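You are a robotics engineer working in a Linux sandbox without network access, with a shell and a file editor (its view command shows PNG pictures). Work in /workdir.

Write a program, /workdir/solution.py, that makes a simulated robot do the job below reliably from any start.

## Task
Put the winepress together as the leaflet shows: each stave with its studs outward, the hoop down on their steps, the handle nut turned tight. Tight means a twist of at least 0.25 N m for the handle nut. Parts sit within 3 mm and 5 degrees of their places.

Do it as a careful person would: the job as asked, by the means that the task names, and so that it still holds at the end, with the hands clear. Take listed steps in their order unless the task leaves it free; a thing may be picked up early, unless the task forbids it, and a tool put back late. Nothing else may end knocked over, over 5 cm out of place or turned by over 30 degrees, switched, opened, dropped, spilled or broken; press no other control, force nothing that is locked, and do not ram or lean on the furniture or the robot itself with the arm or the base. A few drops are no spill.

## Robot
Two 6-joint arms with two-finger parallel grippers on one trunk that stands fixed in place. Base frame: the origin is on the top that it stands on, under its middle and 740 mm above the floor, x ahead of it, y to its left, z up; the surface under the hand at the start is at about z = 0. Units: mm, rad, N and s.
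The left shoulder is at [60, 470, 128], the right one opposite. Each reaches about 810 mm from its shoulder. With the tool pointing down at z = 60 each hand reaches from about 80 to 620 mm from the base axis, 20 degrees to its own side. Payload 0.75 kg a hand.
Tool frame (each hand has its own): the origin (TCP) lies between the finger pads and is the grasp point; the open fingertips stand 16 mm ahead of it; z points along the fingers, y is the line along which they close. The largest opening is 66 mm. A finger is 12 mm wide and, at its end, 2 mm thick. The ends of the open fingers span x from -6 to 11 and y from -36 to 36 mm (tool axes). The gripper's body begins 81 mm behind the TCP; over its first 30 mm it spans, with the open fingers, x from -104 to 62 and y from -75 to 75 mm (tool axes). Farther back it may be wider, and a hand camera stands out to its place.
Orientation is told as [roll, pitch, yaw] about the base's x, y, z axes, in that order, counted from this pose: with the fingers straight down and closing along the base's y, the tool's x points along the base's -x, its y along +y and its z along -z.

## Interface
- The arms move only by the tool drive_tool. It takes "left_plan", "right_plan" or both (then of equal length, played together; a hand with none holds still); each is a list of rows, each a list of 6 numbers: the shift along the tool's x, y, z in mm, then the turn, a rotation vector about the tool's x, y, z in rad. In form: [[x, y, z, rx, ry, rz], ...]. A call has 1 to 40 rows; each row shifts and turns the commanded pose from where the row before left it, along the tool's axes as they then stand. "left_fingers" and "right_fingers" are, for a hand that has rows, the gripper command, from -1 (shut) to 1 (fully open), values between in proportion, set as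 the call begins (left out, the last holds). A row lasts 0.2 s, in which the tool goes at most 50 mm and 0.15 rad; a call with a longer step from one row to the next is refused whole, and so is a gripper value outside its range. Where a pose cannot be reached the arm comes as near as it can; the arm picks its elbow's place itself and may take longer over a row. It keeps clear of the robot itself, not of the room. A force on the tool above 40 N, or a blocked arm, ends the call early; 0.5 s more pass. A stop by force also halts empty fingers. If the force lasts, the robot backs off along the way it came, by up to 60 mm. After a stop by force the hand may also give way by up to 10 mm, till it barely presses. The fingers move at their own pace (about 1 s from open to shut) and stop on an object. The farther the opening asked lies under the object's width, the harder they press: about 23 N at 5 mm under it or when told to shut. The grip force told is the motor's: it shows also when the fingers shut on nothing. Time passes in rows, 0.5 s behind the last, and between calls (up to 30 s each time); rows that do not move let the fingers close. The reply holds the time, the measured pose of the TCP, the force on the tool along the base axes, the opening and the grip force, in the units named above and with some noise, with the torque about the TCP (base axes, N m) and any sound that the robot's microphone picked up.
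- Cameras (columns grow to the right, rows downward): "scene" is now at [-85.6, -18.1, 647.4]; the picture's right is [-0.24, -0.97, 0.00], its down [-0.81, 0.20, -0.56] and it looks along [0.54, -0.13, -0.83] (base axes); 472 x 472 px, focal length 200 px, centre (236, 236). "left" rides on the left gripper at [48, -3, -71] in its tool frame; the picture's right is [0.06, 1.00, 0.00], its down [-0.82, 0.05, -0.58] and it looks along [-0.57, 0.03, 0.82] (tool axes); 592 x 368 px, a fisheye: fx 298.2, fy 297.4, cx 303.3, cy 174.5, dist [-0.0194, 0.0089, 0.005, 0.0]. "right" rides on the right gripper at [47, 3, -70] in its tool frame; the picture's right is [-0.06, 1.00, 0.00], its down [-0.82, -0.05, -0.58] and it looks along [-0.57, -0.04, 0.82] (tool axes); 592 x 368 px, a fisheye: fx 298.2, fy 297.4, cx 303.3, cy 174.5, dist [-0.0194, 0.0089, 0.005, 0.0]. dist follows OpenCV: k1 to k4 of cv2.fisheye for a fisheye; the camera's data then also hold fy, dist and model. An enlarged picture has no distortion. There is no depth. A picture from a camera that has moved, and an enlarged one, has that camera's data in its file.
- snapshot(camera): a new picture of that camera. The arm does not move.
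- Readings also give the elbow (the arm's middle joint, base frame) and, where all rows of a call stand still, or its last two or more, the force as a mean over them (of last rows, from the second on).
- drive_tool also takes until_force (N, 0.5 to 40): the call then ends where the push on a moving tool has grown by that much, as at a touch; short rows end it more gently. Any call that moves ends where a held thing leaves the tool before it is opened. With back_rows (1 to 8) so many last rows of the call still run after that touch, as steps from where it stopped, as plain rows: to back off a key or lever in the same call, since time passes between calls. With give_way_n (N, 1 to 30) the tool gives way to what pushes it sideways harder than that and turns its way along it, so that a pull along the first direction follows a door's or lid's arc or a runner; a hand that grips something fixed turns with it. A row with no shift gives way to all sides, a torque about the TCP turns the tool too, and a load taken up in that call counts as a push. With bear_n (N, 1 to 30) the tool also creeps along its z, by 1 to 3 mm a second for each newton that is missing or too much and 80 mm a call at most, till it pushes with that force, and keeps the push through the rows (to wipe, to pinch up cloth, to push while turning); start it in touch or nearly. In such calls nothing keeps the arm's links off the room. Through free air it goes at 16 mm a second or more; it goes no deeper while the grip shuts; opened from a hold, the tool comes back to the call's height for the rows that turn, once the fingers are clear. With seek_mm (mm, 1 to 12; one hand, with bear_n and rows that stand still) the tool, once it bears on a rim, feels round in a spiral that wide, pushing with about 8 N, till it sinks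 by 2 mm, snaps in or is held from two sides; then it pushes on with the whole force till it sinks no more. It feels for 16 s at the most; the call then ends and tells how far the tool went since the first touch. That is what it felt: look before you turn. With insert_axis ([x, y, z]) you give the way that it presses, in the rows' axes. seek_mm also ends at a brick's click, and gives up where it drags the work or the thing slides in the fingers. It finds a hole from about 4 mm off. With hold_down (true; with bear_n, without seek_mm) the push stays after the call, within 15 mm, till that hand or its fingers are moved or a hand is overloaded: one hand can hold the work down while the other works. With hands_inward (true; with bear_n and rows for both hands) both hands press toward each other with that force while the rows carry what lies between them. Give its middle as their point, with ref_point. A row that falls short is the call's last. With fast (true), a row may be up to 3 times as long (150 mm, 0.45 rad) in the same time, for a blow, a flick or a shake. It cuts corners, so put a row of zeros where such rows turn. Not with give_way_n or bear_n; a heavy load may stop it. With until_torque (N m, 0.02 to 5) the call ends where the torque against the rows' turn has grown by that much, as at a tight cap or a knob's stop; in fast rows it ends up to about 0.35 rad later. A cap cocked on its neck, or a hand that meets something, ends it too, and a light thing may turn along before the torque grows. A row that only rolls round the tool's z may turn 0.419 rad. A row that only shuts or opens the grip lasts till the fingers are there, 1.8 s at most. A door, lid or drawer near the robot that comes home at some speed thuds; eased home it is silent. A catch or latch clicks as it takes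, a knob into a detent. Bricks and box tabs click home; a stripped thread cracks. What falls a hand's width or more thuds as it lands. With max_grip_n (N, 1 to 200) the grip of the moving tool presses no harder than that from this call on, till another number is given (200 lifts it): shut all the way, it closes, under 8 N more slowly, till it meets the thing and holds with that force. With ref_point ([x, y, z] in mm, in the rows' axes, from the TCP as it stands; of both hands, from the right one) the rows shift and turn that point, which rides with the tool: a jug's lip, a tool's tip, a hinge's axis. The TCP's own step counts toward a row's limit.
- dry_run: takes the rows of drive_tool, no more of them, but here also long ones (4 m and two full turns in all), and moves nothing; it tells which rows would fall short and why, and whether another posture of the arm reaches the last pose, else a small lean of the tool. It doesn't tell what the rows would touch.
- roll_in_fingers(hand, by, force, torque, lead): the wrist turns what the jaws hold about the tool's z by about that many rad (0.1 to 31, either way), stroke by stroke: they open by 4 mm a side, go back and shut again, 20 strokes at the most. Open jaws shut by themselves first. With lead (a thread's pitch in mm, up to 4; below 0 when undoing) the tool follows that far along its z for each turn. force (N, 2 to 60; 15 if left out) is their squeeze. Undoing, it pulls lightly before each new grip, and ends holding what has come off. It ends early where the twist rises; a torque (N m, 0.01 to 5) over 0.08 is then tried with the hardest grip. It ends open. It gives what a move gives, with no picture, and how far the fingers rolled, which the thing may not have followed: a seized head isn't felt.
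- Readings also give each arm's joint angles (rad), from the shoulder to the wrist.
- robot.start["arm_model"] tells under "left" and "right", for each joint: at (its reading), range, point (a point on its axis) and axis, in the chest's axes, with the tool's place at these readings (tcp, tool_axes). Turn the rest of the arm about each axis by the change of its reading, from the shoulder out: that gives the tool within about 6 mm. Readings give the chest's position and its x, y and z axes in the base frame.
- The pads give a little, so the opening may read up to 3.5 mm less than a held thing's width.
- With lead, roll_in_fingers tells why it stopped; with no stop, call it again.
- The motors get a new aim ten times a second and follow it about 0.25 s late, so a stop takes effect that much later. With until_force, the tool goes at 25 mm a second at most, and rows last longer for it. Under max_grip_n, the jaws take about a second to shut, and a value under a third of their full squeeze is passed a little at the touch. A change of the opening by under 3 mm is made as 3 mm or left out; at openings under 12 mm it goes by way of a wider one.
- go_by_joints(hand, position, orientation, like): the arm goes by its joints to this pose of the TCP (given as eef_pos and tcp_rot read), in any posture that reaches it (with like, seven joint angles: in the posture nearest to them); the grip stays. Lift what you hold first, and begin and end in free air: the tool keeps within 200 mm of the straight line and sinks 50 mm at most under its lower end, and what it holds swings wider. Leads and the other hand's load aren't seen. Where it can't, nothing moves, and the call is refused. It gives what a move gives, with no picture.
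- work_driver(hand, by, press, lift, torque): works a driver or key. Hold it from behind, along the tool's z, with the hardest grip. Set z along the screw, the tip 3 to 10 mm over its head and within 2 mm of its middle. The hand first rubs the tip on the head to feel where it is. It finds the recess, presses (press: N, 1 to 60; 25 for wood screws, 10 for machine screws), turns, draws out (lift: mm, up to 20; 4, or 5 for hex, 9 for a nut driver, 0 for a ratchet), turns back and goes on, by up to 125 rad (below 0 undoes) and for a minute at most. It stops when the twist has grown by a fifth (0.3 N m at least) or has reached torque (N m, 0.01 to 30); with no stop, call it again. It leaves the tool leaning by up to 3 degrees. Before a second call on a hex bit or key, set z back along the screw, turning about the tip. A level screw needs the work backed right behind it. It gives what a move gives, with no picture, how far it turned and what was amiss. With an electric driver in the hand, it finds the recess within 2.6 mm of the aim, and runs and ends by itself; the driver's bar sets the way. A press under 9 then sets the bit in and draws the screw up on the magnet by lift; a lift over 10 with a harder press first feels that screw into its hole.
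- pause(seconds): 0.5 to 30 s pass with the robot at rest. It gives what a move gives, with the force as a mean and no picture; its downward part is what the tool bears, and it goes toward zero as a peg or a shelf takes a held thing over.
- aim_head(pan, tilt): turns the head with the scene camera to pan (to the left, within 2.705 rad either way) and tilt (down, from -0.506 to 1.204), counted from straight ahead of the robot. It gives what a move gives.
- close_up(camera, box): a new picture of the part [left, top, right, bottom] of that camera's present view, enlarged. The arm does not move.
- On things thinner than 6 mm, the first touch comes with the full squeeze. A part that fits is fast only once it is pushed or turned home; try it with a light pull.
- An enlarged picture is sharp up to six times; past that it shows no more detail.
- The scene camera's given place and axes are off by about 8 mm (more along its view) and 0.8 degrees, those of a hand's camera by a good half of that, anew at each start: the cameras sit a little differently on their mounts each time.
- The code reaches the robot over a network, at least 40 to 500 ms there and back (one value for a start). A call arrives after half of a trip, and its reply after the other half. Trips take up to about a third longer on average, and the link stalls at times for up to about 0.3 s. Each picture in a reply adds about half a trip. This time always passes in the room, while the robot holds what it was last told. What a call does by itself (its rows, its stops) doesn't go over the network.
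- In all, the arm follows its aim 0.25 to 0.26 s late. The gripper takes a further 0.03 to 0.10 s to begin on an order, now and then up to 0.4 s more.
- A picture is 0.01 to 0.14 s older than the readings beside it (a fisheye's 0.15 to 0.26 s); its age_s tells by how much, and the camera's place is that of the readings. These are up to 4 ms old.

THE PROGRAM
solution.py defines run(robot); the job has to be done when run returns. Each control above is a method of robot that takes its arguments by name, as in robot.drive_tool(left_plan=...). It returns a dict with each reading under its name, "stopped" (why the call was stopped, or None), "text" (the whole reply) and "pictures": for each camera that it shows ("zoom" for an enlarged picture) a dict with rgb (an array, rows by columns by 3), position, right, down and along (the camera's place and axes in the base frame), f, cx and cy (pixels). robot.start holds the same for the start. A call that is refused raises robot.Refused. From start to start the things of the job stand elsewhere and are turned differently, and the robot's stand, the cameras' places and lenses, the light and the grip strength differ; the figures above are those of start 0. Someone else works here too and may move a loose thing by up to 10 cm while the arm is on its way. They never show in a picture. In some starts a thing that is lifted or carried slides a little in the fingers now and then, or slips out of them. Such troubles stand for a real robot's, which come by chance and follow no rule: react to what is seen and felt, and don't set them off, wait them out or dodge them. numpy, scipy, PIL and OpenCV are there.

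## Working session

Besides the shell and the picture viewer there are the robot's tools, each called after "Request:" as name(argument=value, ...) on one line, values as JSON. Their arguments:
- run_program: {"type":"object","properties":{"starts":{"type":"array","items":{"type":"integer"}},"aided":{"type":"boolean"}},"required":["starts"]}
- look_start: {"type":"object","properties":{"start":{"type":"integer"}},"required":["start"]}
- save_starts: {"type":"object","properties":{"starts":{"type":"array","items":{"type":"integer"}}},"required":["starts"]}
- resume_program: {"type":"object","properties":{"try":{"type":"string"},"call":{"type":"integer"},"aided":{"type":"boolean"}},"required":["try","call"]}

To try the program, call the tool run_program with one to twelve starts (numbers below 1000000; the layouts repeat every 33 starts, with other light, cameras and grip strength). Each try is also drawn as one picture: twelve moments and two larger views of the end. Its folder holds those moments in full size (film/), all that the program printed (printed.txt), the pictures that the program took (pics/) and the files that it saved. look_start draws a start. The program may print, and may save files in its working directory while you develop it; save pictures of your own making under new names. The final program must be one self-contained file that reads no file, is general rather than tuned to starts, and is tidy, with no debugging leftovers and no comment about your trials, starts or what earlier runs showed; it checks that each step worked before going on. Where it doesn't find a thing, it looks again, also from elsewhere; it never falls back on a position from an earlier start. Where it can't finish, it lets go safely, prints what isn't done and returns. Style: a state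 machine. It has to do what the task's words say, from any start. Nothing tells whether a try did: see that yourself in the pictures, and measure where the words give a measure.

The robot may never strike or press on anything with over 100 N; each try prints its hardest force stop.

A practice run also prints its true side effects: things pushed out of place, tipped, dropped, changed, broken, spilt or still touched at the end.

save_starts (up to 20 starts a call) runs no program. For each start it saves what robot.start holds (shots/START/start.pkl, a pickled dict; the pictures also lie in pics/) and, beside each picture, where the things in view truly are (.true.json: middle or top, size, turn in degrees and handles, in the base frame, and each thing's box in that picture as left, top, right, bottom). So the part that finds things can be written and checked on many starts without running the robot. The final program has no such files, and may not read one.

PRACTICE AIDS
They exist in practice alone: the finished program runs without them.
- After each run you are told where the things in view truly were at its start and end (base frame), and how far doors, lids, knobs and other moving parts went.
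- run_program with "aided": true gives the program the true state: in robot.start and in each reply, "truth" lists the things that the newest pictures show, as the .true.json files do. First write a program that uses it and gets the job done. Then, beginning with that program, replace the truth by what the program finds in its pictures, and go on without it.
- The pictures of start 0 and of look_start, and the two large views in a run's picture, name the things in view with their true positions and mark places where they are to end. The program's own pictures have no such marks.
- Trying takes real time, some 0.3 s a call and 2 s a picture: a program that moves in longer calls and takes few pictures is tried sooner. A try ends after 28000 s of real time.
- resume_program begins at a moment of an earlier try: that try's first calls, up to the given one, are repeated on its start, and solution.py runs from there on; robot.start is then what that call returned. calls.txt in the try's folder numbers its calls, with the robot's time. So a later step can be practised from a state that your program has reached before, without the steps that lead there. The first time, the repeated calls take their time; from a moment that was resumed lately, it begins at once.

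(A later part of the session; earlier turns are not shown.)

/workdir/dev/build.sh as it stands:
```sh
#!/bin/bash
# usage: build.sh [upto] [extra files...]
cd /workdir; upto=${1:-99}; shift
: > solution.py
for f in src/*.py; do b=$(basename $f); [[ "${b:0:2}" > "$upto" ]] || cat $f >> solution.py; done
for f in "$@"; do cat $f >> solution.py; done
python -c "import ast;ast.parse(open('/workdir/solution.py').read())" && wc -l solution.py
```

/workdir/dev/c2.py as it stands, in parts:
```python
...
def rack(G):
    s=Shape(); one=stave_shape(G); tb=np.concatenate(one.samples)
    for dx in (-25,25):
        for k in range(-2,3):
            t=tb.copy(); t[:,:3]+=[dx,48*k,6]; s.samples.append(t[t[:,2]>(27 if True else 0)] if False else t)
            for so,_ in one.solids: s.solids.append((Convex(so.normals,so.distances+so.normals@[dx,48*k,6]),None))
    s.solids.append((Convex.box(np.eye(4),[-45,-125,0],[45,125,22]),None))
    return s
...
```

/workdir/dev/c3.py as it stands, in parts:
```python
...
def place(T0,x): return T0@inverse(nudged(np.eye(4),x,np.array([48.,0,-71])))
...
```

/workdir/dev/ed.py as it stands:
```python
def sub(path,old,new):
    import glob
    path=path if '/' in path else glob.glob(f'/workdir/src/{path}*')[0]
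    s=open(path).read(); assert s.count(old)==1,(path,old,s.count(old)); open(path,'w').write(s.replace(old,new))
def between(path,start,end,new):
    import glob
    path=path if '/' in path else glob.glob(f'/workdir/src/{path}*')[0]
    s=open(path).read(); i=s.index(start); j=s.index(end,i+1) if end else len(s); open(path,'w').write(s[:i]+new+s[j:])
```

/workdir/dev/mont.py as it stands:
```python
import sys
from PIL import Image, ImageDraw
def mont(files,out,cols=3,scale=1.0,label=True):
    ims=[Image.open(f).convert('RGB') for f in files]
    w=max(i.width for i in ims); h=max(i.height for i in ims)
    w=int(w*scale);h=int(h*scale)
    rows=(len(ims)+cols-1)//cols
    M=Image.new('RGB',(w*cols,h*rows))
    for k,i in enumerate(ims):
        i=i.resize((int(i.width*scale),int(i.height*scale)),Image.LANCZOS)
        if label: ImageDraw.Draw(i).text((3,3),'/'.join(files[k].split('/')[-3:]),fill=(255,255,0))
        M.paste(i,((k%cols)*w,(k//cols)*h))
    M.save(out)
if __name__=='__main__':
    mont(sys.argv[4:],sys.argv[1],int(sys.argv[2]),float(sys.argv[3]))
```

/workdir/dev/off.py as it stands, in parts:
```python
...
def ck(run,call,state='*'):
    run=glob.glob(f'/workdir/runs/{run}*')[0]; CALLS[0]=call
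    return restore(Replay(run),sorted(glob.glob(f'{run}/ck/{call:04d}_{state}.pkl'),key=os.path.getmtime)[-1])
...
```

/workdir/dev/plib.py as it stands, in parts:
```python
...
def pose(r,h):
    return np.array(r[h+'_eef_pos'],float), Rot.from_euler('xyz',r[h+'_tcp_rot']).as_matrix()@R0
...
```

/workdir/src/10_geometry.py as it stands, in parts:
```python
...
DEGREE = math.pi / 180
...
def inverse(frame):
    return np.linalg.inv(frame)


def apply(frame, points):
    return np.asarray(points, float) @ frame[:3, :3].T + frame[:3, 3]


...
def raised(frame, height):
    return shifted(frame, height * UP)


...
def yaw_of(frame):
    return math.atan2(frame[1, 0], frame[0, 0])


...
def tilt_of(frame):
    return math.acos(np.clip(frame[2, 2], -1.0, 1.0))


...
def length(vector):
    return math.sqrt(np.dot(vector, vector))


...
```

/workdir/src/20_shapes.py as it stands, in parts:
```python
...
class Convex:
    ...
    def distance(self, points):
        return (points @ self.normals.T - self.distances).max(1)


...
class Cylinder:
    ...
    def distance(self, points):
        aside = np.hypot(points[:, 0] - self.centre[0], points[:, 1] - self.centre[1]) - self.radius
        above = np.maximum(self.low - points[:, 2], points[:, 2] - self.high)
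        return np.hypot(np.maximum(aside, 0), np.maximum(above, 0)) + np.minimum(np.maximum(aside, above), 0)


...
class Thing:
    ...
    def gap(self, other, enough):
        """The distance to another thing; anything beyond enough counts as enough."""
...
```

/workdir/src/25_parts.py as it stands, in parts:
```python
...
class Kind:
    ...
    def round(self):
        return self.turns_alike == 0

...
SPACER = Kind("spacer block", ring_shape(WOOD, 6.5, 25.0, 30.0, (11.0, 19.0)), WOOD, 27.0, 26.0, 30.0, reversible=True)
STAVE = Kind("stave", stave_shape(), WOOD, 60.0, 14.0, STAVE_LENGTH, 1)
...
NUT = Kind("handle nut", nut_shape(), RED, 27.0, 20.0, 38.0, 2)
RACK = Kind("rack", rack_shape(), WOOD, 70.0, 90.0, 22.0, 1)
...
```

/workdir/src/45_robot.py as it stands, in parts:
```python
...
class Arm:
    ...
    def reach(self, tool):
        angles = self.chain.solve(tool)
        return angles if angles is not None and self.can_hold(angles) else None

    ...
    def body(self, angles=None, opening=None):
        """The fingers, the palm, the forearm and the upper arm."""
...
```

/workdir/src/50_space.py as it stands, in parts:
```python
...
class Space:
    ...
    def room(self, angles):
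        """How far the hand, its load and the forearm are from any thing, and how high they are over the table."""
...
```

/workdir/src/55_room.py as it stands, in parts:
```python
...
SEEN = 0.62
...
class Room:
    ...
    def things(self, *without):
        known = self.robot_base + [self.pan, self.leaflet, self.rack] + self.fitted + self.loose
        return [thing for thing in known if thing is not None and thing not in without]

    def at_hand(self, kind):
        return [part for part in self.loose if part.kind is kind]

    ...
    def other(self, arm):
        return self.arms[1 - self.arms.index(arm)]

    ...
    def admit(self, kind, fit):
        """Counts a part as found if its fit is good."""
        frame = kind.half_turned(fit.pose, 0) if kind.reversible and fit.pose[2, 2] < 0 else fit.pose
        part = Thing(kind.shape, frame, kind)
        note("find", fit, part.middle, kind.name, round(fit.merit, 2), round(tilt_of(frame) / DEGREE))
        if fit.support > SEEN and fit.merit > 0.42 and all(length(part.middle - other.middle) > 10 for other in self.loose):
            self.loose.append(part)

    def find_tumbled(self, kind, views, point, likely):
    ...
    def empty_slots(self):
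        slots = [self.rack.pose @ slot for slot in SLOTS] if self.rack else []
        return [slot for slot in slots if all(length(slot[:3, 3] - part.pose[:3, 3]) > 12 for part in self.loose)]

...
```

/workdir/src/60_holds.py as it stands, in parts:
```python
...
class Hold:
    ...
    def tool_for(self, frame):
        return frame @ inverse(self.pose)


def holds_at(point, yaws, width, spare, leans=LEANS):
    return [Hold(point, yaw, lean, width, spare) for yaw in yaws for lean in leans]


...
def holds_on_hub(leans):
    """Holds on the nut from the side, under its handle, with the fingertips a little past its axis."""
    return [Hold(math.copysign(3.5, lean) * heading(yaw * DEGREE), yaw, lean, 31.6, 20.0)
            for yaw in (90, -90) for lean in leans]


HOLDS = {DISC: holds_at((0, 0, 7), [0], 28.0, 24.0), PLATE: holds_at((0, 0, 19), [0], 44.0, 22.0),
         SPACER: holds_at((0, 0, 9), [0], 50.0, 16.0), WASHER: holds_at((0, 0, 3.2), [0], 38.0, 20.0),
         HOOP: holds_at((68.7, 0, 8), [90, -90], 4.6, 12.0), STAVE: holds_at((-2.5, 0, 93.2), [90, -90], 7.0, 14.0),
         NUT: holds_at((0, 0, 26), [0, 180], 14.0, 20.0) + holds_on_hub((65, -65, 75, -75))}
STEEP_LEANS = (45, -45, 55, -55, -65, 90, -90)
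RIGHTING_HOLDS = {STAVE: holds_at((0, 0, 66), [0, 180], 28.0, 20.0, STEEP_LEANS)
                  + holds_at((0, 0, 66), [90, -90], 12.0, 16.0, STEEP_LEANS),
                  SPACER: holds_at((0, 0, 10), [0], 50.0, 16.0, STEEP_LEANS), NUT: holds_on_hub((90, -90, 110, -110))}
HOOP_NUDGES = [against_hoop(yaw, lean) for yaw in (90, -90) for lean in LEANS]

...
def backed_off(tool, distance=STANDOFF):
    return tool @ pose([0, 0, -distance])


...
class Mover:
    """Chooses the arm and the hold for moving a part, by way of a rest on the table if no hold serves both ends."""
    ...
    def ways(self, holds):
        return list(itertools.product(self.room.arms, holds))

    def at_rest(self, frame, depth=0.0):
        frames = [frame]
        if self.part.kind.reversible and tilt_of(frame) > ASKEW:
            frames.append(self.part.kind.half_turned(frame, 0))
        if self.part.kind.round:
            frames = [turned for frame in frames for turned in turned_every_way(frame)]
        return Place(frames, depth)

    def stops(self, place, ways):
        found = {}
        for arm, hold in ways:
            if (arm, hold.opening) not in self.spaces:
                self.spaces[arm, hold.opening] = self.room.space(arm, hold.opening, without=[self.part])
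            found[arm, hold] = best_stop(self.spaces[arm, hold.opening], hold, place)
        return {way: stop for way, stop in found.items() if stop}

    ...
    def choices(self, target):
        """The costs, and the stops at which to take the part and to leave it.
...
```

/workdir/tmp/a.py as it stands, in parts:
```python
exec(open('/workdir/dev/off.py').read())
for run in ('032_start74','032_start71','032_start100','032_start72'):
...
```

```bash
cd /workdir; python dev/mont.py tmp/m.png 2 0.75 runs/039_start88/n0376_find.jpg runs/039_start89/n0681_find.jpg runs/039_start91/n0419_find.jpg runs/039_start91/n0532_find.jpg; ls runs/039_start91/ck | tail -12
```

```text
0761_SURVEY.pkl
0771_SPOT.pkl
0778_CHOOSE.pkl
0778_RECOVER.pkl
0778_SURVEY.pkl
0787_SPOT.pkl
0794_CHOOSE.pkl
0794_RECOVER.pkl
0794_SURVEY.pkl
0803_SPOT.pkl
0810_CHOOSE.pkl
0810_RECOVER.pkl
```

View /workdir/tmp/m.png

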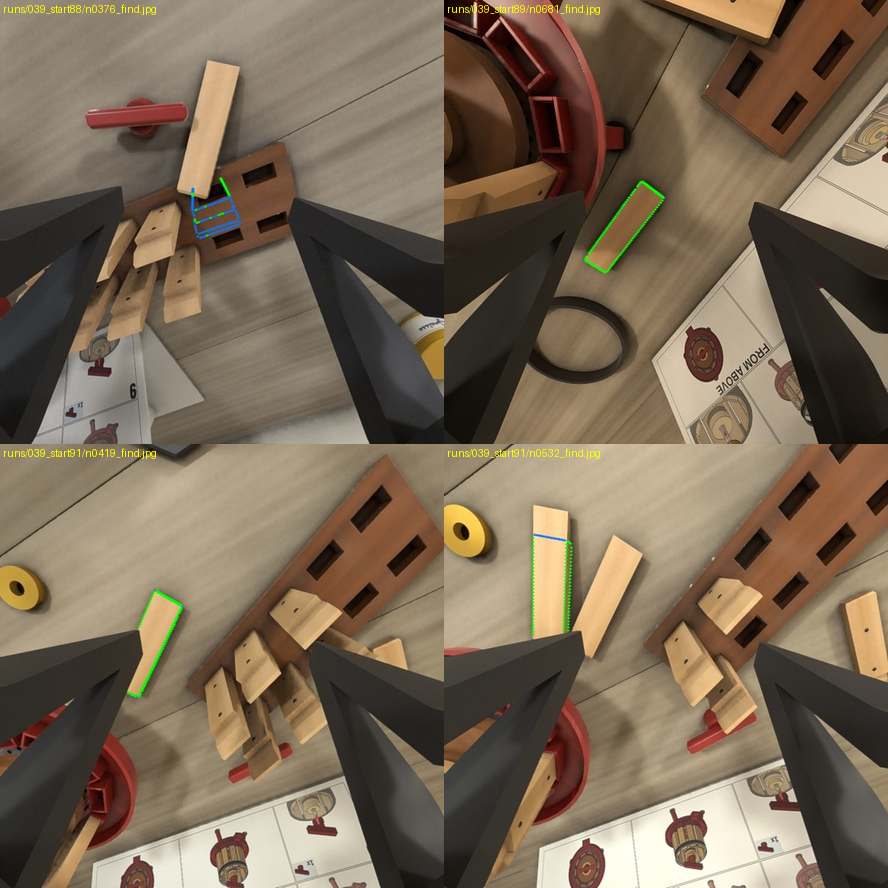

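```bash
cd /workdir; cat > tmp/t.py <<'E'
exec(open('/workdir/dev/off.py').read())
for run,c in [("039_start88",893),("039_start89",740),("039_start91",760)]:
    job=ck(run,c,'CHOOSE'); room=job.room; target=job.seats[0].place(room.pan)
    print(run,'pan',room.pan.pose[:3,3],'rack',room.rack.pose[:3,3],round(yaw_of(room.rack.pose)/DEGREE))
    for part in room.at_hand(STAVE):
        m=Mover(room,part); fr=part.pose
        righting=m.ways(RIGHTING_HOLDS[STAVE]); taking=m.stops(m.at_rest(fr),m.ways(HOLDS[STAVE])+righting); leaving=m.stops(target,m.ways(HOLDS[STAVE]))
        print(' ',part.middle,'x',fr[:3,0],'z',fr[:3,2],'bottom',round(part.bottom,1),'take',[(a.name[0],RIGHTING_HOLDS[STAVE].index(h) if h in RIGHTING_HOLDS[STAVE] else 'N',round(s.cost)) for (a,h),s in taking.items()],'leave',len(leaving),{a.name for a,h in leaving},'choices',len(m.choices(target)))
E
python tmp/t.py
```

```text
039_start88 pan [326.7 -37.2   0. ] rack [386.2 225.4   0. ] 175
  [313.1 294.8  17.8] x [ 0.3 -0.  -0.9] z [-0.7  0.6 -0.3] bottom 0.3 take [] leave 12 {'left', 'right'} choices 0
039_start89 pan [165.8  48.9   0. ] rack [339.8 286.4   0. ] -180
  [375.6 352.6  12.1] x [-1. -0. -0.] z [ 0. -1.  0.] bottom -2.1 take [] leave 13 {'left'} choices 0
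  [299.   12.2   7.1] x [-0.  0. -1.] z [0.1 1.  0. ] bottom 0.3 take [] leave 13 {'left'} choices 0
039_start91 pan [340.6 163.8   0. ] rack [323.3 466.8   0. ] -158
  [273.7 313.8   6.5] x [-0. -0. -1.] z [-0.6  0.8  0. ] bottom 0.1 take [] leave 14 {'left'} choices 0
  [257.5 272.1  14.7] x [-0.1  0.1  1. ] z [ 0.8 -0.6  0.1] bottom 1.4 take [] leave 14 {'left'} choices 0
```

```bash
cd /workdir; cat > tmp/t.py <<'E'
exec(open('/workdir/dev/off.py').read())
for run,c in [("039_start88",893),("039_start89",740),("039_start91",760)]:
    job=ck(run,c,'CHOOSE'); room=job.room; target=job.seats[0].place(room.pan)
    print(run,'pan',room.pan.pose[:3,3],'rack',room.rack.pose[:3,3],round(yaw_of(room.rack.pose)/DEGREE),'leaflet',room.leaflet.pose[:3,3])
    for part in room.at_hand(STAVE):
        m=Mover(room,part); fr=part.pose; print(' ',part.middle)
        for arm in room.arms:
          for i,h in enumerate(RIGHTING_HOLDS[STAVE]):
            tool=h.tool_for(fr)
            if tool[2,2]>-0.5: continue
            Q=[arm.reach(t) for t in (raised(tool,38),tool,backed_off(tool))]
            if any(q is None for q in Q): continue
            out=[]
            for q in Q[1:2]:
                parts=arm.body(q,h.opening)[:3]
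                for pn,p in zip(('fing','palm','fore'),parts):
                    if p.bottom<1.5: out.append(f'{pn} table {p.bottom:.0f}')
                    for t in room.things(part):
                        g=p.gap(t,10)
                        if g<3: out.append(f'{pn}-{t.kind.name[:5] if t.kind else "base"} {g:.0f}')
            print('    ',arm.name[0],i,round(math.degrees(math.acos(-tool[2,2]))),out)
E
python tmp/t.py | cut -c1-150
```

```text
039_start88 pan [326.7 -37.2   0. ] rack [386.2 225.4   0. ] 175 leaflet [457.7 -85.6  11.7]
  [313.1 294.8  17.8]
     l 5 19 ['fing-handl -5']
     l 13 19 ['fing-handl -6']
039_start89 pan [165.8  48.9   0. ] rack [339.8 286.4   0. ] -180 leaflet [419.4  66.8  12. ]
  [375.6 352.6  12.1]
     l 14 45 ['fing-rack -11', 'palm-leafl -9', 'palm-rack -11']
     l 16 35 ['fing-rack -10', 'palm-leafl -2']
     l 19 0 ['fing-rack -10']
     l 22 45 ['fing-rack -11', 'palm-leafl -8']
     l 24 35 ['fing-rack -10', 'palm-leafl -1']
     l 25 25 ['fing-rack -10']
     l 27 0 ['fing-rack -10']
  [299.   12.2   7.1]
     l 0 44 ['fing-pan -14', 'palm table -0', 'palm-pan -12', 'palm-rack -11', 'palm-stave -1']
     l 2 34 ['fing-pan -15', 'palm-pan -9', 'palm-stave -1', 'palm-stave -2']
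     l 5 1 ['fing-pan -12', 'palm-stave -3', 'palm-stave -8']
     l 8 44 ['fing-pan -15', 'palm-pan -12', 'palm-stave -2']
     l 10 34 ['fing-pan -14', 'palm-pan -7', 'palm-stave -4', 'palm-stave -2']
     l 11 24 ['fing-pan -13', 'palm-pan 1', 'palm-stave -8', 'palm-stave -2']
     l 13 1 ['fing-pan -13', 'palm-stave -3', 'palm-stave -8']
     r 5 1 ['fing-pan -12', 'palm-stave -3', 'palm-stave -8']
     r 13 1 ['fing-pan -13', 'palm-stave -3', 'palm-stave -8']
039_start91 pan [340.6 163.8   0. ] rack [323.3 466.8   0. ] -158 leaflet [527.  242.   12.8]
  [273.7 313.8   6.5]
     l 5 1 ['fing-stave -0']
     l 13 1 ['fing-stave -0', 'palm-stave 1']
  [257.5 272.1  14.7]
     l 7 38 ['fing-pan -22', 'fing-drain -2', 'fing-stave 1', 'palm-pan -29', 'palm-drain -17', 'palm-press -21', 'palm-space -28', 'palm-space -30', 
     l 9 28 ['fing-pan -16', 'fing-stave 2', 'palm-pan -10', 'palm-drain -9', 'palm-press -16', 'palm-space -19', 'palm-space -20', 'palm-stave -7', '
     l 12 7 ['fing-pan 2', 'palm-space -2', 'palm-space 1', 'palm-stave -22']
```

```bash
cd /workdir; cat > tmp/e.py <<'E'
exec(open('/workdir/dev/ed.py').read())
between('60','STEEP_LEANS = ','HOOP_NUDGES = ','''STEEP_LEANS = [sense * lean for lean in (45, 55, 70, 90, 110, 130) for sense in (1, -1)]
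RIGHTING_HOLDS = {STAVE: [hold for height in (66, 80, 45, 18) for yaws, width in (([0, 180], 28.0), ([90, -90], 12.0))
                          for hold in holds_at((0, 0, height), yaws, width, 14.0, STEEP_LEANS)],
                  SPACER: holds_at((0, 0, 10), [0], 50.0, 16.0, STEEP_LEANS), NUT: holds_on_hub((90, -90, 110, -110))}
''')
sub('55','''        if fit.support > SEEN and fit.merit > 0.42 and all(length(part.middle - other.middle) > 10 for other in self.loose):
            self.loose.append(part)
''','''        if fit.support > SEEN and fit.merit > 0.42 and self.is_vacant(part.middle):
            self.loose.append(part)

    def is_vacant(self, point):
        """Whether a further part can have its middle at a point."""
        in_rack = self.rack and RACK.shape.distance(apply(inverse(self.rack.pose), [point]))[0] < 0
        return not in_rack and all(length((point - part.middle)[:2]) > 10 for part in self.loose)
''')
sub('55','''if all(length(slot[:3, 3] - part.pose[:3, 3]) > 12 for part in self.loose)]''','''if self.is_vacant(apply(slot, STAVE.shape.middle))]''')
E
python tmp/e.py; cat > tmp/t.py <<'E'
exec(open('/workdir/dev/off.py').read())
for run,c in [("039_start88",893),("039_start89",740),("039_start91",760)]:
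    job=ck(run,c,'CHOOSE'); room=job.room; target=job.seats[0].place(room.pan)
    for part in room.at_hand(STAVE):
        m=Mover(room,part); fr=part.pose; t=time.time()
        righting=m.ways(RIGHTING_HOLDS[STAVE]); taking=m.stops(m.at_rest(fr),m.ways(HOLDS[STAVE])+righting)
        ch=sorted(m.choices(target),key=lambda c:c[0])
        print(run,part.middle,'take',[(a.name[0],RIGHTING_HOLDS[STAVE].index(h) if h in RIGHTING_HOLDS[STAVE] else 'N',round(s.cost)) for (a,h),s in taking.items()],'choices',len(ch),[(round(c),RIGHTING_HOLDS[STAVE].index(a.hold),b.frame[:3,3],round(tilt_of(b.frame)/DEGREE)) for c,a,b in ch[:2]],round(time.time()-t,1))
E
python tmp/t.py | cut -c1-400
```

```text
039_start88 [313.1 294.8  17.8] take [('l', 54, 38), ('l', 67, 32), ('l', 119, 59), ('l', 150, 40), ('l', 163, 31), ('l', 165, 42), ('l', 167, 59)] choices 32 [(110, 163, array([56.2, 67.3, 32.8]), 106), (112, 67, array([56.2, 67.3, 32.8]), 106)] 15.3
039_start89 [375.6 352.6  12.1] take [] choices 0 [] 7.7
039_start89 [299.   12.2   7.1] take [('r', 154, 70), ('r', 165, 46)] choices 12 [(134, 165, array([ 130.8, -144.3,    6.2]), 89), (134, 165, array([  19.2, -135.7,    6.2]), 89)] 10.8
039_start91 [273.7 313.8   6.5] take [('l', 4, 60), ('l', 17, 23), ('l', 52, 79), ('l', 54, 32), ('l', 65, 23), ('l', 67, 28)] choices 193 [(85, 65, array([270.8,  -4.9,   6.1]), 90), (86, 17, array([270.8,  -4.9,   6.1]), 90)] 15.2
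039_start91 [257.5 272.1  14.7] take [('l', 162, 29)] choices 39 [(101, 162, array([139. , 125.2,   6. ]), 83), (101, 162, array([101.7, 104.8,   6. ]), 83)] 16.3
```

```bash
cd /workdir; dev/build.sh 99 dev/dbg.py
```

```text
2555 solution.py
```

Request:
run_program(starts=[92,93,94,95,96,97,98,99,121,122,123,124])

```text
start 92: the program ran to its end; ended at 1325 s after 690 calls; force stops 0; side effects: none; picture: runs/040_start92/film.png
truly, at the start (base frame, mm): press pan middle [327.0, 61.0, 100.0], turned -96.0 degrees; stave middle [384.0, 459.0, 62.0], turned -97.0 degrees; stave middle [378.0, 411.0, 62.0], turned -97.0 degrees; stave middle [372.0, 364.0, 62.0], turned -97.0 degrees; stave middle [367.0, 316.0, 62.0], turned -97.0 degrees; stave middle [361.0, 269.0, 62.0], turned -97.0 degrees; stave middle [334.0, 465.0, 62.0], turned -97.0 degrees; stave middle [329.0, 417.0, 62.0], turned -97.0 degrees; stave middle [323.0, 370.0, 62.0], turned -97.0 degrees; stave middle [317.0, 322.0, 62.0], turned -97.0 degrees; stave middle [311.0, 275.0, 62.0], turned -97.0 degrees; hoop middle [451.0, -191.0, 9.0], turned -81.0 degrees; drain disc middle [165.0, -133.0, 11.0], turned -113.0 degrees; pressing plate middle [202.0, -313.0, 15.0], turned -55.0 degrees; spacer block middle [351.0, -401.0, 15.0], turned 81.0 degrees; spacer block middle [472.0, -345.0, 15.0], turned 121.0 degrees
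truly, at the end (base frame, mm): press pan middle [327.0, 61.0, 100.0], turned -96.0 degrees; stave middle [392.0, 35.0, 118.0], turned 66.0 degrees; stave middle [365.0, 6.0, 118.0], turned 30.0 degrees; stave middle [327.0, -2.0, 118.0], turned -6.0 degrees; stave middle [292.0, 14.0, 118.0], turned -42.0 degrees; stave middle [272.0, 48.0, 118.0], turned -78.0 degrees; stave middle [395.0, 73.0, 118.0], turned 102.0 degrees; stave middle [376.0, 107.0, 118.0], turned 138.0 degrees; stave middle [341.0, 123.0, 118.0], turned 174.0 degrees; stave middle [303.0, 115.0, 118.0], turned -150.0 degrees; stave middle [277.0, 86.0, 118.0], turned -114.0 degrees; hoop middle [333.0, 60.0, 161.0], turned 18.0 degrees; drain disc middle [335.0, 60.0, 73.0], turned -107.0 degrees; pressing plate middle [334.0, 60.0, 99.0], turned 86.0 degrees; spacer block middle [334.0, 60.0, 159.0], turned -57.0 degrees; spacer block middle [333.0, 60.0, 129.0], turned -77.0 degrees
The winepress is together and its nut is tight.
seats left 0 calls 690

start 93: the program ran to its end; ended at 1460 s after 746 calls; force stops 0; side effects: none; picture: runs/040_start93/film.png
truly, at the start (base frame, mm): press pan middle [294.0, 58.0, 100.0], turned 180.0 degrees; stave middle [413.0, 450.0, 62.0], turned -113.0 degrees; stave middle [394.0, 406.0, 62.0], turned -113.0 degrees; stave middle [376.0, 362.0, 62.0], turned -113.0 degrees; stave middle [357.0, 318.0, 62.0], turned -113.0 degrees; stave middle [339.0, 273.0, 62.0], turned -113.0 degrees; stave middle [367.0, 470.0, 62.0], turned -113.0 degrees; stave middle [348.0, 425.0, 62.0], turned -113.0 degrees; stave middle [330.0, 381.0, 62.0], turned -113.0 degrees; stave middle [311.0, 337.0, 62.0], turned -113.0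 degrees; stave middle [293.0, 293.0, 62.0], turned -113.0 degrees; hoop middle [447.0, -198.0, 9.0], turned -87.0 degrees; drain disc middle [235.0, -155.0, 11.0], turned -93.0 degrees; pressing plate middle [86.0, -278.0, 15.0], turned 91.0 degrees; spacer block middle [300.0, -379.0, 15.0], turned 46.0 degrees; spacer block middle [465.0, -393.0, 15.0], turned 54.0 degrees
truly, at the end (base frame, mm): press pan middle [294.0, 58.0, 100.0], turned 180.0 degrees; stave middle [314.0, -9.0, 118.0], turned 18.0 degrees; stave middle [345.0, 14.0, 118.0], turned 54.0 degrees; stave middle [357.0, 51.0, 118.0], turned 90.0 degrees; stave middle [345.0, 88.0, 118.0], turned 126.0 degrees; stave middle [313.0, 110.0, 118.0], turned 162.0 degrees; stave middle [274.0, -9.0, 118.0], turned -18.0 degrees; stave middle [243.0, 14.0, 118.0], turned -54.0 degrees; stave middle [232.0, 51.0, 118.0], turned -90.0 degrees; stave middle [244.0, 87.0, 118.0], turned -126.0 degrees; stave middle [275.0, 111.0, 118.0], turned -162.0 degrees; hoop middle [295.0, 50.0, 161.0], turned -127.0 degrees; drain disc middle [294.0, 50.0, 73.0], turned -16.0 degrees; pressing plate middle [294.0, 50.0, 99.0], turned -49.0 degrees; spacer block middle [294.0, 51.0, 159.0], turned -104.0 degrees; spacer block middle [294.0, 50.0, 129.0], turned 47.0 degrees
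approach: the pressing plate is not where it was
The winepress is together and its nut is tight.
seats left 0 calls 746

start 94: the program ran to its end; ended at 1636 s after 771 calls; force stops 0; side effects: none; picture: runs/040_start94/film.png
truly, at the start (base frame, mm): press pan middle [377.0, 54.0, 100.0], turned -92.0 degrees; stave middle [298.0, 455.0, 62.0], turned -83.0 degrees; stave middle [303.0, 407.0, 62.0], turned -83.0 degrees; stave middle [309.0, 359.0, 62.0], turned -83.0 degrees; stave middle [315.0, 312.0, 62.0], turned -83.0 degrees; stave middle [321.0, 264.0, 62.0], turned -83.0 degrees; stave middle [248.0, 449.0, 62.0], turned -83.0 degrees; stave middle [254.0, 401.0, 62.0], turned -83.0 degrees; stave middle [260.0, 353.0, 62.0], turned -83.0 degrees; stave middle [265.0, 306.0, 62.0], turned -83.0 degrees; stave middle [271.0, 258.0, 62.0], turned -83.0 degrees; hoop middle [435.0, -146.0, 9.0], turned -86.0 degrees; drain disc middle [193.0, -137.0, 11.0], turned -99.0 degrees; pressing plate middle [183.0, -281.0, 15.0], turned -105.0 degrees; spacer block middle [346.0, -288.0, 15.0], turned -175.0 degrees; spacer block middle [384.0, -384.0, 15.0], turned 71.0 degrees
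truly, at the end (base frame, mm): press pan middle [377.0, 54.0, 100.0], turned -92.0 degrees; stave middle [443.0, 33.0, 118.0], turned 70.0 degrees; stave middle [420.0, 2.0, 118.0], turned 35.0 degrees; stave middle [383.0, -10.0, 118.0], turned -1.0 degrees; stave middle [346.0, 4.0, 118.0], turned -38.0 degrees; stave middle [324.0, 36.0, 118.0], turned -74.0 degrees; stave middle [444.0, 71.0, 118.0], turned 106.0 degrees; stave middle [423.0, 104.0, 118.0], turned 142.0 degrees; stave middle [386.0, 117.0, 118.0], turned 179.0 degrees; stave middle [349.0, 106.0, 118.0], turned -146.0 degrees; stave middle [325.0, 75.0, 118.0], turned -110.0 degrees; hoop middle [383.0, 54.0, 161.0], turned -147.0 degrees; drain disc middle [384.0, 53.0, 73.0], turned -64.0 degrees; pressing plate middle [384.0, 53.0, 99.0], turned 145.0 degrees; spacer block middle [385.0, 54.0, 129.0], turned 16.0 degrees; spacer block middle [384.0, 54.0, 159.0], turned -75.0 degrees
approach: the drain disc is not where it was
The winepress is together and its nut is tight.
seats left 0 calls 771

start 95: the program ran to its end; ended at 1471 s after 794 calls; force stops 0; side effects: none; picture: runs/040_start95/film.png
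truly, at the start (base frame, mm): press pan middle [369.0, -3.0, 100.0], turned -93.0 degrees; stave middle [411.0, 415.0, 62.0], turned -89.0 degrees; stave middle [412.0, 367.0, 62.0], turned -89.0 degrees; stave middle [412.0, 319.0, 62.0], turned -89.0 degrees; stave middle [413.0, 271.0, 62.0], turned -89.0 degrees; stave middle [414.0, 223.0, 62.0], turned -89.0 degrees; stave middle [361.0, 414.0, 62.0], turned -89.0 degrees; stave middle [362.0, 366.0, 62.0], turned -89.0 degrees; stave middle [362.0, 318.0, 62.0], turned -89.0 degrees; stave middle [363.0, 270.0, 62.0], turned -89.0 degrees; stave middle [364.0, 222.0, 62.0], turned -89.0 degrees; hoop middle [435.0, -218.0, 9.0], turned 176.0 degrees; drain disc middle [122.0, -98.0, 11.0], turned 29.0 degrees; pressing plate middle [247.0, -372.0, 15.0], turned -9.0 degrees; spacer block middle [376.0, -371.0, 15.0], turned -83.0 degrees; spacer block middle [578.0, -358.0, 15.0], turned 140.0 degrees
truly, at the end (base frame, mm): press pan middle [369.0, -3.0, 100.0], turned -93.0 degrees; stave middle [435.0, -26.0, 118.0], turned 69.0 degrees; stave middle [411.0, -56.0, 118.0], turned 34.0 degrees; stave middle [373.0, -66.0, 118.0], turned -2.0 degrees; stave middle [337.0, -53.0, 118.0], turned -39.0 degrees; stave middle [315.0, -20.0, 118.0], turned -74.0 degrees; stave middle [436.0, 13.0, 118.0], turned 105.0 degrees; stave middle [415.0, 46.0, 118.0], turned 141.0 degrees; stave middle [379.0, 60.0, 118.0], turned 177.0 degrees; stave middle [341.0, 49.0, 118.0], turned -147.0 degrees; stave middle [317.0, 18.0, 118.0], turned -111.0 degrees; hoop middle [375.0, -3.0, 161.0], turned -93.0 degrees; drain disc middle [376.0, -3.0, 73.0], turned 73.0 degrees; pressing plate middle [376.0, -4.0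, 99.0], turned 95.0 degrees; spacer block middle [375.0, -3.0, 159.0], turned 33.0 degrees; spacer block middle [376.0, -3.0, 129.0], turned -129.0 degrees
thread: the handle nut has not taken the thread
thread: the handle nut has not taken the thread
The winepress is together and its nut is tight.
seats left 0 calls 794

start 96: the program ran to its end; ended at 1291 s after 720 calls; force stops 0; side effects: none; picture: runs/040_start96/film.png
truly, at the start (base frame, mm): press pan middle [246.0, -57.0, 100.0], turned -87.0 degrees; stave middle [209.0, 357.0, 62.0], turned -80.0 degrees; stave middle [217.0, 310.0, 62.0], turned -80.0 degrees; stave middle [225.0, 262.0, 62.0], turned -80.0 degrees; stave middle [234.0, 215.0, 62.0], turned -80.0 degrees; stave middle [242.0, 168.0, 62.0], turned -80.0 degrees; stave middle [159.0, 348.0, 62.0], turned -80.0 degrees; stave middle [168.0, 301.0, 62.0], turned -80.0 degrees; stave middle [176.0, 254.0, 62.0], turned -80.0 degrees; stave middle [185.0, 206.0, 62.0], turned -80.0 degrees; stave middle [193.0, 159.0, 62.0], turned -80.0 degrees; hoop middle [329.0, -261.0, 9.0], turned 97.0 degrees; drain disc middle [95.0, -256.0, 11.0], turned -76.0 degrees; pressing plate middle [410.0, -433.0, 15.0], turned -179.0 degrees; spacer block middle [277.0, -417.0, 15.0], turned 170.0 degrees; spacer block middle [630.0, -280.0, 15.0], turned 132.0 degrees
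truly, at the end (base frame, mm): press pan middle [246.0, -57.0, 100.0], turned -87.0 degrees; stave middle [313.0, -73.0, 118.0], turned 75.0 degrees; stave middle [293.0, -106.0, 118.0], turned 39.0 degrees; stave middle [249.0, 6.0, 118.0], turned -177.0 degrees; stave middle [213.0, -8.0, 118.0], turned -141.0 degrees; stave middle [192.0, -41.0, 118.0], turned -105.0 degrees; stave middle [312.0, -34.0, 118.0], turned 111.0 degrees; stave middle [287.0, -5.0, 118.0], turned 147.0 degrees; stave middle [219.0, -110.0, 118.0], turned -33.0 degrees; stave middle [195.0, -80.0, 118.0], turned -69.0 degrees; stave middle [256.0, -120.0, 118.0], turned 3.0 degrees; hoop middle [253.0, -57.0, 161.0], turned 137.0 degrees; drain disc middle [253.0, -57.0, 73.0], turned -97.0 degrees; pressing plate middle [253.0, -56.0, 99.0], turned -116.0 degrees; spacer block middle [254.0, -57.0, 159.0], turned -139.0 degrees; spacer block middle [253.0, -58.0, 129.0], turned 176.0 degrees
approach: the spacer block is not where it was
The winepress is together and its nut is tight.
seats left 0 calls 720

start 97: the program ran to its end; ended at 1847 s after 911 calls; force stops 0; side effects: none; picture: runs/040_start97/film.png
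truly, at the start (base frame, mm): press pan middle [334.0, -46.0, 100.0], turned -91.0 degrees; stave middle [389.0, 307.0, 62.0], turned -86.0 degrees; stave middle [392.0, 259.0, 62.0], turned -86.0 degrees; stave middle [395.0, 211.0, 62.0], turned -86.0 degrees; stave middle [399.0, 163.0, 62.0], turned -86.0 degrees; stave middle [402.0, 116.0, 62.0], turned -86.0 degrees; stave middle [339.0, 304.0, 62.0], turned -86.0 degrees; stave middle [342.0, 256.0, 62.0], turned -86.0 degrees; stave middle [345.0, 208.0, 62.0], turned -86.0 degrees; stave middle [349.0, 160.0, 62.0], turned -86.0 degrees; stave middle [352.0, 112.0, 62.0], turned -86.0 degrees; hoop middle [437.0, -281.0, 9.0], turned -85.0 degrees; drain disc middle [290.0, -242.0, 11.0], turned -88.0 degrees; pressing plate middle [93.0, -309.0, 15.0], turned 142.0 degrees; spacer block middle [467.0, -469.0, 15.0], turned 158.0 degrees; spacer block middle [298.0, -479.0, 15.0], turned -11.0 degrees
truly, at the end (base frame, mm): press pan middle [334.0, -46.0, 100.0], turned -91.0 degrees; stave middle [401.0, -67.0, 118.0], turned 71.0 degrees; stave middle [377.0, -98.0, 118.0], turned 35.0 degrees; stave middle [340.0, -109.0, 118.0], turned -1.0 degrees; stave middle [304.0, -97.0, 118.0], turned -37.0 degrees; stave middle [281.0, -65.0, 118.0], turned -73.0 degrees; stave middle [401.0, -27.0, 118.0], turned 107.0 degrees; stave middle [379.0, 4.0, 118.0], turned 143.0 degrees; stave middle [342.0, 16.0, 118.0], turned 179.0 degrees; stave middle [305.0, 5.0, 118.0], turned -145.0 degrees; stave middle [282.0, -26.0, 118.0], turned -109.0 degrees; hoop middle [342.0, -47.0, 161.0], turned -112.0 degrees; drain disc middle [341.0, -46.0, 73.0], turned 138.0 degrees; pressing plate middle [341.0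, -47.0, 99.0], turned -41.0 degrees; spacer block middle [342.0, -47.0, 129.0], turned -83.0 degrees; spacer block middle [342.0, -46.0, 159.0], turned 131.0 degrees
grasp: the right arm was stopped: stopped in row 7 (right hand): the held thing left the tool; the commanded pose is now the measured one
grasp: the left arm was stopped: stopped in row 7 (left hand): the held thing left the tool; the commanded pose is now the measured one
carry: the right arm was stopped: stopped in row 5 (right hand): the held thing left the tool; the commanded pose is now the measured one
The winepress is together and its nut is tight.
seats left 0 calls 911

start 98: the program ran to its end; ended at 3381 s after 1482 calls; force stops 0; side effects: none; picture: runs/040_start98/film.png
truly, at the start (base frame, mm): press pan middle [304.0, -45.0, 100.0], turned -84.0 degrees; stave middle [401.0, 321.0, 62.0], turned -86.0 degrees; stave middle [404.0, 273.0, 62.0], turned -86.0 degrees; stave middle [407.0, 225.0, 62.0], turned -86.0 degrees; stave middle [410.0, 177.0, 62.0], turned -86.0 degrees; stave middle [413.0, 129.0, 62.0], turned -86.0 degrees; stave middle [351.0, 318.0, 62.0], turned -86.0 degrees; stave middle [354.0, 270.0, 62.0], turned -86.0 degrees; stave middle [357.0, 222.0, 62.0], turned -86.0 degrees; stave middle [360.0, 174.0, 62.0], turned -86.0 degrees; stave middle [363.0, 126.0, 62.0], turned -86.0 degrees; hoop middle [421.0, -259.0, 9.0], turned -80.0 degrees; drain disc middle [224.0, -235.0, 11.0], turned -2.0 degrees; pressing plate middle [204.0, -381.0, 15.0], turned -151.0 degrees; spacer block middle [366.0, -424.0, 15.0], turned 103.0 degrees; spacer block middle [561.0, -239.0, 15.0], turned 89.0 degrees
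truly, at the end (base frame, mm): press pan middle [304.0, -45.0, 100.0], turned -84.0 degrees; stave middle [373.0, -58.0, 118.0], turned 78.0 degrees; stave middle [353.0, -92.0, 118.0], turned 42.0 degrees; stave middle [269.0, 2.0, 118.0], turned -138.0 degrees; stave middle [254.0, -70.0, 118.0], turned -66.0 degrees; stave middle [250.0, -32.0, 118.0], turned -102.0 degrees; stave middle [369.0, -19.0, 118.0], turned 114.0 degrees; stave middle [280.0, -99.0, 118.0], turned -29.0 degrees; stave middle [343.0, 9.0, 118.0], turned 150.0 degrees; stave middle [317.0, -107.0, 118.0], turned 6.0 degrees; stave middle [305.0, 18.0, 118.0], turned -174.0 degrees; hoop middle [311.0, -44.0, 161.0], turned -10.0 degrees; drain disc middle [312.0, -45.0, 73.0], turned 88.0 degrees; pressing plate middle [312.0, -44.0, 99.0], turned 94.0 degrees; spacer block middle [312.0, -45.0, 159.0], turned 87.0 degrees; spacer block middle [312.0, -45.0, 129.0], turned 130.0 degrees
approach: the stave is not where it was
approach: the stave is not where it was
approach: the stave is not where it was
approach: the stave is not where it was
choose: no arm can take the stave to its place
choose: no arm can take the stave to its place
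choose: no arm can take the stave to its place
choose: no arm can take the stave to its place
choose: no arm can take the stave to its place
choose: no arm can take the stave to its place
choose: no arm can take the stave to its place
choose: no arm can take the stave to its place
choose: no arm can take the stave to its place
choose: no arm can take the stave to its place
The winepress is together and its nut is tight.
seats left 0 calls 1482

start 99: the program ran to its end; ended at 1861 s after 944 calls; force stops 0; side effects: none; picture: runs/040_start99/film.png
truly, at the start (base frame, mm): press pan middle [393.0, -157.0, 100.0], turned 179.0 degrees; stave middle [435.0, 259.0, 62.0], turned -92.0 degrees; stave middle [433.0, 211.0, 62.0], turned -92.0 degrees; stave middle [431.0, 163.0, 62.0], turned -92.0 degrees; stave middle [429.0, 115.0, 62.0], turned -92.0 degrees; stave middle [427.0, 67.0, 62.0], turned -92.0 degrees; stave middle [385.0, 261.0, 62.0], turned -92.0 degrees; stave middle [383.0, 213.0, 62.0], turned -92.0 degrees; stave middle [381.0, 165.0, 62.0], turned -92.0 degrees; stave middle [379.0, 117.0, 62.0], turned -92.0 degrees; stave middle [377.0, 69.0, 62.0], turned -92.0 degrees; hoop middle [422.0, -386.0, 9.0], turned -94.0 degrees; drain disc middle [211.0, -250.0, 11.0], turned 93.0 degrees; pressing plate middle [230.0, -410.0, 15.0], turned 86.0 degrees; spacer block middle [529.0, -515.0, 15.0], turned -152.0 degrees; spacer block middle [347.0, -616.0, 15.0], turned -24.0 degrees
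truly, at the end (base frame, mm): press pan middle [393.0, -157.0, 100.0], turned 179.0 degrees; stave middle [412.0, -224.0, 118.0], turned 18.0 degrees; stave middle [443.0, -201.0, 118.0], turned 53.0 degrees; stave middle [456.0, -166.0, 118.0], turned 89.0 degrees; stave middle [445.0, -128.0, 118.0], turned 125.0 degrees; stave middle [414.0, -105.0, 118.0], turned 161.0 degrees; stave middle [342.0, -201.0, 118.0], turned -55.0 degrees; stave middle [331.0, -164.0, 118.0], turned -91.0 degrees; stave middle [343.0, -127.0, 118.0], turned -127.0 degrees; stave middle [375.0, -105.0, 118.0], turned -163.0 degrees; stave middle [373.0, -224.0, 118.0], turned -19.0 degrees; hoop middle [393.0, -165.0, 161.0], turned -64.0 degrees; drain disc middle [393.0, -164.0, 73.0], turned 75.0 degrees; pressing plate middle [393.0, -164.0, 99.0], turned 103.0 degrees; spacer block middle [393.0, -165.0, 129.0], turned -110.0 degrees; spacer block middle [393.0, -165.0, 159.0], turned 41.0 degrees
grasp: the left arm was stopped: stopped in row 7 (left hand): the held thing left the tool; the commanded pose is now the measured one
The winepress is together and its nut is tight.
seats left 0 calls 944

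start 121: the program ran to its end; ended at 1476 s after 769 calls; force stops 0; side effects: none; picture: runs/040_start121/film.png
truly, at the start (base frame, mm): press pan middle [329.0, -36.0, 100.0], turned -81.0 degrees; stave middle [428.0, 320.0, 62.0], turned -95.0 degrees; stave middle [423.0, 273.0, 62.0], turned -95.0 degrees; stave middle [419.0, 225.0, 62.0], turned -95.0 degrees; stave middle [414.0, 177.0, 62.0], turned -95.0 degrees; stave middle [410.0, 129.0, 62.0], turned -95.0 degrees; stave middle [378.0, 325.0, 62.0], turned -95.0 degrees; stave middle [373.0, 277.0, 62.0], turned -95.0 degrees; stave middle [369.0, 229.0, 62.0], turned -95.0 degrees; stave middle [365.0, 182.0, 62.0], turned -95.0 degrees; stave middle [360.0, 134.0, 62.0], turned -95.0 degrees; hoop middle [418.0, -440.0, 9.0], turned 78.0 degrees; drain disc middle [378.0, -260.0, 11.0], turned -110.0 degrees; pressing plate middle [208.0, -366.0, 15.0], turned 3.0 degrees; spacer block middle [187.0, -218.0, 15.0], turned 0.0 degrees; spacer block middle [266.0, -515.0, 15.0], turned 178.0 degrees
truly, at the end (base frame, mm): press pan middle [329.0, -36.0, 100.0], turned -81.0 degrees; stave middle [398.0, -45.0, 118.0], turned 81.0 degrees; stave middle [381.0, -79.0, 118.0], turned 45.0 degrees; stave middle [346.0, -97.0, 118.0], turned 9.0 degrees; stave middle [308.0, -91.0, 118.0], turned -27.0 degrees; stave middle [280.0, -64.0, 118.0], turned -62.0 degrees; stave middle [392.0, -6.0, 118.0], turned 117.0 degrees; stave middle [365.0, 21.0, 118.0], turned 153.0 degrees; stave middle [326.0, 27.0, 118.0], turned -171.0 degrees; stave middle [291.0, 9.0, 118.0], turned -135.0 degrees; stave middle [274.0, -26.0, 118.0], turned -99.0 degrees; hoop middle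 [336.0, -35.0, 161.0], turned -176.0 degrees; drain disc middle [336.0, -35.0, 73.0], turned 175.0 degrees; pressing plate middle [336.0, -35.0, 99.0], turned 157.0 degrees; spacer block middle [336.0, -35.0, 129.0], turned -86.0 degrees; spacer block middle [336.0, -35.0, 159.0], turned -28.0 degrees
approach: the drain disc is not where it was
The winepress is together and its nut is tight.
seats left 0 calls 769

start 122: the program ran to its end; ended at 1286 s after 665 calls; force stops 0; side effects: none; picture: runs/040_start122/film.png
truly, at the start (base frame, mm): press pan middle [168.0, 57.0, 100.0], turned 176.0 degrees; stave middle [369.0, 382.0, 62.0], turned -90.0 degrees; stave middle [369.0, 334.0, 62.0], turned -90.0 degrees; stave middle [369.0, 286.0, 62.0], turned -90.0 degrees; stave middle [368.0, 238.0, 62.0], turned -90.0 degrees; stave middle [368.0, 190.0, 62.0], turned -90.0 degrees; stave middle [319.0, 382.0, 62.0], turned -90.0 degrees; stave middle [319.0, 334.0, 62.0], turned -90.0 degrees; stave middle [319.0, 286.0, 62.0], turned -90.0 degrees; stave middle [318.0, 238.0, 62.0], turned -90.0 degrees; stave middle [318.0, 190.0, 62.0], turned -90.0 degrees; hoop middle [322.0, -167.0, 9.0], turned -88.0 degrees; drain disc middle [160.0, -135.0, 11.0], turned -90.0 degrees; pressing plate middle [16.0, -194.0, 15.0], turned 48.0 degrees; spacer block middle [266.0, -299.0, 15.0], turned -1.0 degrees; spacer block middle [342.0, -352.0, 15.0], turned -139.0 degrees
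truly, at the end (base frame, mm): press pan middle [168.0, 57.0, 100.0], turned 176.0 degrees; stave middle [144.0, -8.0, 118.0], turned -22.0 degrees; stave middle [114.0, 17.0, 118.0], turned -58.0 degrees; stave middle [104.0, 55.0, 118.0], turned -94.0 degrees; stave middle [119.0, 91.0, 118.0], turned -130.0 degrees; stave middle [152.0, 111.0, 118.0], turned -166.0 degrees; stave middle [183.0, -11.0, 118.0], turned 14.0 degrees; stave middle [216.0, 10.0, 118.0], turned 50.0 degrees; stave middle [230.0, 46.0, 118.0], turned 86.0 degrees; stave middle [220.0, 84.0, 118.0], turned 122.0 degrees; stave middle [190.0, 109.0, 118.0], turned 158.0 degrees; hoop middle [167.0, 50.0, 161.0], turned 12.0 degrees; drain disc middle [168.0, 50.0, 73.0], turned -40.0 degrees; pressing plate middle [168.0, 50.0, 99.0], turned 98.0 degrees; spacer block middle [167.0, 50.0, 159.0], turned -46.0 degrees; spacer block middle [167.0, 50.0, 129.0], turned -160.0 degrees
The winepress is together and its nut is tight.
seats left 0 calls 665

start 123: the program ran to its end; ended at 1054 s after 733 calls; force stops 0; side effects: none; picture: runs/040_start123/film.png
truly, at the start (base frame, mm): press pan middle [324.0, 14.0, 100.0], turned -92.0 degrees; stave middle [451.0, 402.0, 62.0], turned -89.0 degrees; stave middle [451.0, 354.0, 62.0], turned -89.0 degrees; stave middle [452.0, 306.0, 62.0], turned -89.0 degrees; stave middle [453.0, 258.0, 62.0], turned -89.0 degrees; stave middle [454.0, 210.0, 62.0], turned -89.0 degrees; stave middle [401.0, 402.0, 62.0], turned -89.0 degrees; stave middle [401.0, 354.0, 62.0], turned -89.0 degrees; stave middle [402.0, 306.0, 62.0], turned -89.0 degrees; stave middle [403.0, 258.0, 62.0], turned -89.0 degrees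; stave middle [404.0, 210.0, 62.0], turned -89.0 degrees; hoop middle [459.0, -236.0, 9.0], turned -70.0 degrees; drain disc middle [118.0, -103.0, 11.0], turned 156.0 degrees; pressing plate middle [210.0, -274.0, 15.0], turned -93.0 degrees; spacer block middle [243.0, -389.0, 15.0], turned -65.0 degrees; spacer block middle [612.0, -314.0, 15.0], turned 47.0 degrees
truly, at the end (base frame, mm): press pan middle [324.0, 14.0, 100.0], turned -92.0 degrees; stave middle [390.0, -9.0, 118.0], turned 70.0 degrees; stave middle [366.0, -39.0, 118.0], turned 34.0 degrees; stave middle [328.0, -49.0, 118.0], turned -2.0 degrees; stave middle [292.0, -36.0, 118.0], turned -38.0 degrees; stave middle [271.0, -4.0, 118.0], turned -74.0 degrees; stave middle [391.0, 31.0, 118.0], turned 106.0 degrees; stave middle [370.0, 63.0, 118.0], turned 142.0 degrees; stave middle [333.0, 76.0, 118.0], turned 178.0 degrees; stave middle [295.0, 66.0, 118.0], turned -146.0 degrees; stave middle [272.0, 35.0, 118.0], turned -110.0 degrees; hoop middle [331.0, 12.0, 161.0], turned -106.0 degrees; drain disc middle [331.0, 13.0, 73.0], turned -169.0 degrees; pressing plate middle [331.0, 14.0, 99.0], turned -14.0 degrees; spacer block middle [331.0, 13.0, 159.0], turned 53.0 degrees; spacer block middle [330.0, 13.0, 129.0], turned 52.0 degrees
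choose: no arm can take the thrust washer to its place
choose: no arm can take the thrust washer to its place
choose: no arm can take the thrust washer to its place
choose: no arm can take the thrust washer to its place
choose: no arm can take the thrust washer to its place
choose: no arm can take the thrust washer to its place
choose: no arm can take the thrust washer to its place
choose: no arm can take the thrust washer to its place
choose: no arm can take the thrust washer to its place
choose: no arm can take the thrust washer to its place
choose: no arm can take the thrust washer to its place
choose: no arm can take the thrust washer to its place
choose: no arm can take the thrust washer to its place
choose: no arm can take the thrust washer to its place
Not done: 1 x thrust washer not fitted, 1 x handle nut not fitted, the handle nut not tight
seats left 2 calls 733

start 124: the program ran to its end; ended at 1372 s after 772 calls; force stops 0; side effects: none; picture: runs/040_start124/film.png
truly, at the start (base frame, mm): press pan middle [335.0, 165.0, 100.0], turned -89.0 degrees; stave middle [315.0, 567.0, 62.0], turned -68.0 degrees; stave middle [332.0, 523.0, 62.0], turned -68.0 degrees; stave middle [350.0, 478.0, 62.0], turned -68.0 degrees; stave middle [367.0, 433.0, 62.0], turned -68.0 degrees; stave middle [385.0, 389.0, 62.0], turned -68.0 degrees; stave middle [268.0, 549.0, 62.0], turned -68.0 degrees; stave middle [286.0, 504.0, 62.0], turned -68.0 degrees; stave middle [303.0, 460.0, 62.0], turned -68.0 degrees; stave middle [321.0, 415.0, 62.0], turned -68.0 degrees; stave middle [338.0, 370.0, 62.0], turned -68.0 degrees; hoop middle [414.0, -59.0, 9.0], turned -98.0 degrees; drain disc middle [210.0, -73.0, 11.0], turned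 -115.0 degrees; pressing plate middle [179.0, -257.0, 15.0], turned -40.0 degrees; spacer block middle [461.0, -303.0, 15.0], turned -113.0 degrees; spacer block middle [512.0, -216.0, 15.0], turned 154.0 degrees
truly, at the end (base frame, mm): press pan middle [335.0, 165.0, 100.0], turned -89.0 degrees; stave middle [402.0, 147.0, 118.0], turned 73.0 degrees; stave middle [380.0, 115.0, 118.0], turned 37.0 degrees; stave middle [343.0, 103.0, 118.0], turned 1.0 degrees; stave middle [306.0, 114.0, 118.0], turned -35.0 degrees; stave middle [283.0, 145.0, 118.0], turned -71.0 degrees; stave middle [401.0, 186.0, 118.0], turned 109.0 degrees; stave middle [378.0, 217.0, 118.0], turned 145.0 degrees; stave middle [340.0, 228.0, 118.0], turned -179.0 degrees; stave middle [304.0, 215.0, 118.0], turned -143.0 degrees; stave middle [282.0, 184.0, 118.0], turned -107.0 degrees; hoop middle [341.0, 166.0, 161.0], turned -108.0 degrees; drain disc middle [341.0, 166.0, 73.0], turned -90.0 degrees; pressing plate middle [342.0, 166.0, 99.0], turned -38.0 degrees; spacer block middle [342.0, 166.0, 159.0], turned -40.0 degrees; spacer block middle [342.0, 166.0, 129.0], turned -123.0 degrees
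approach: the pressing plate is not where it was
The winepress is together and its nut is tight.
seats left 0 calls 772
```

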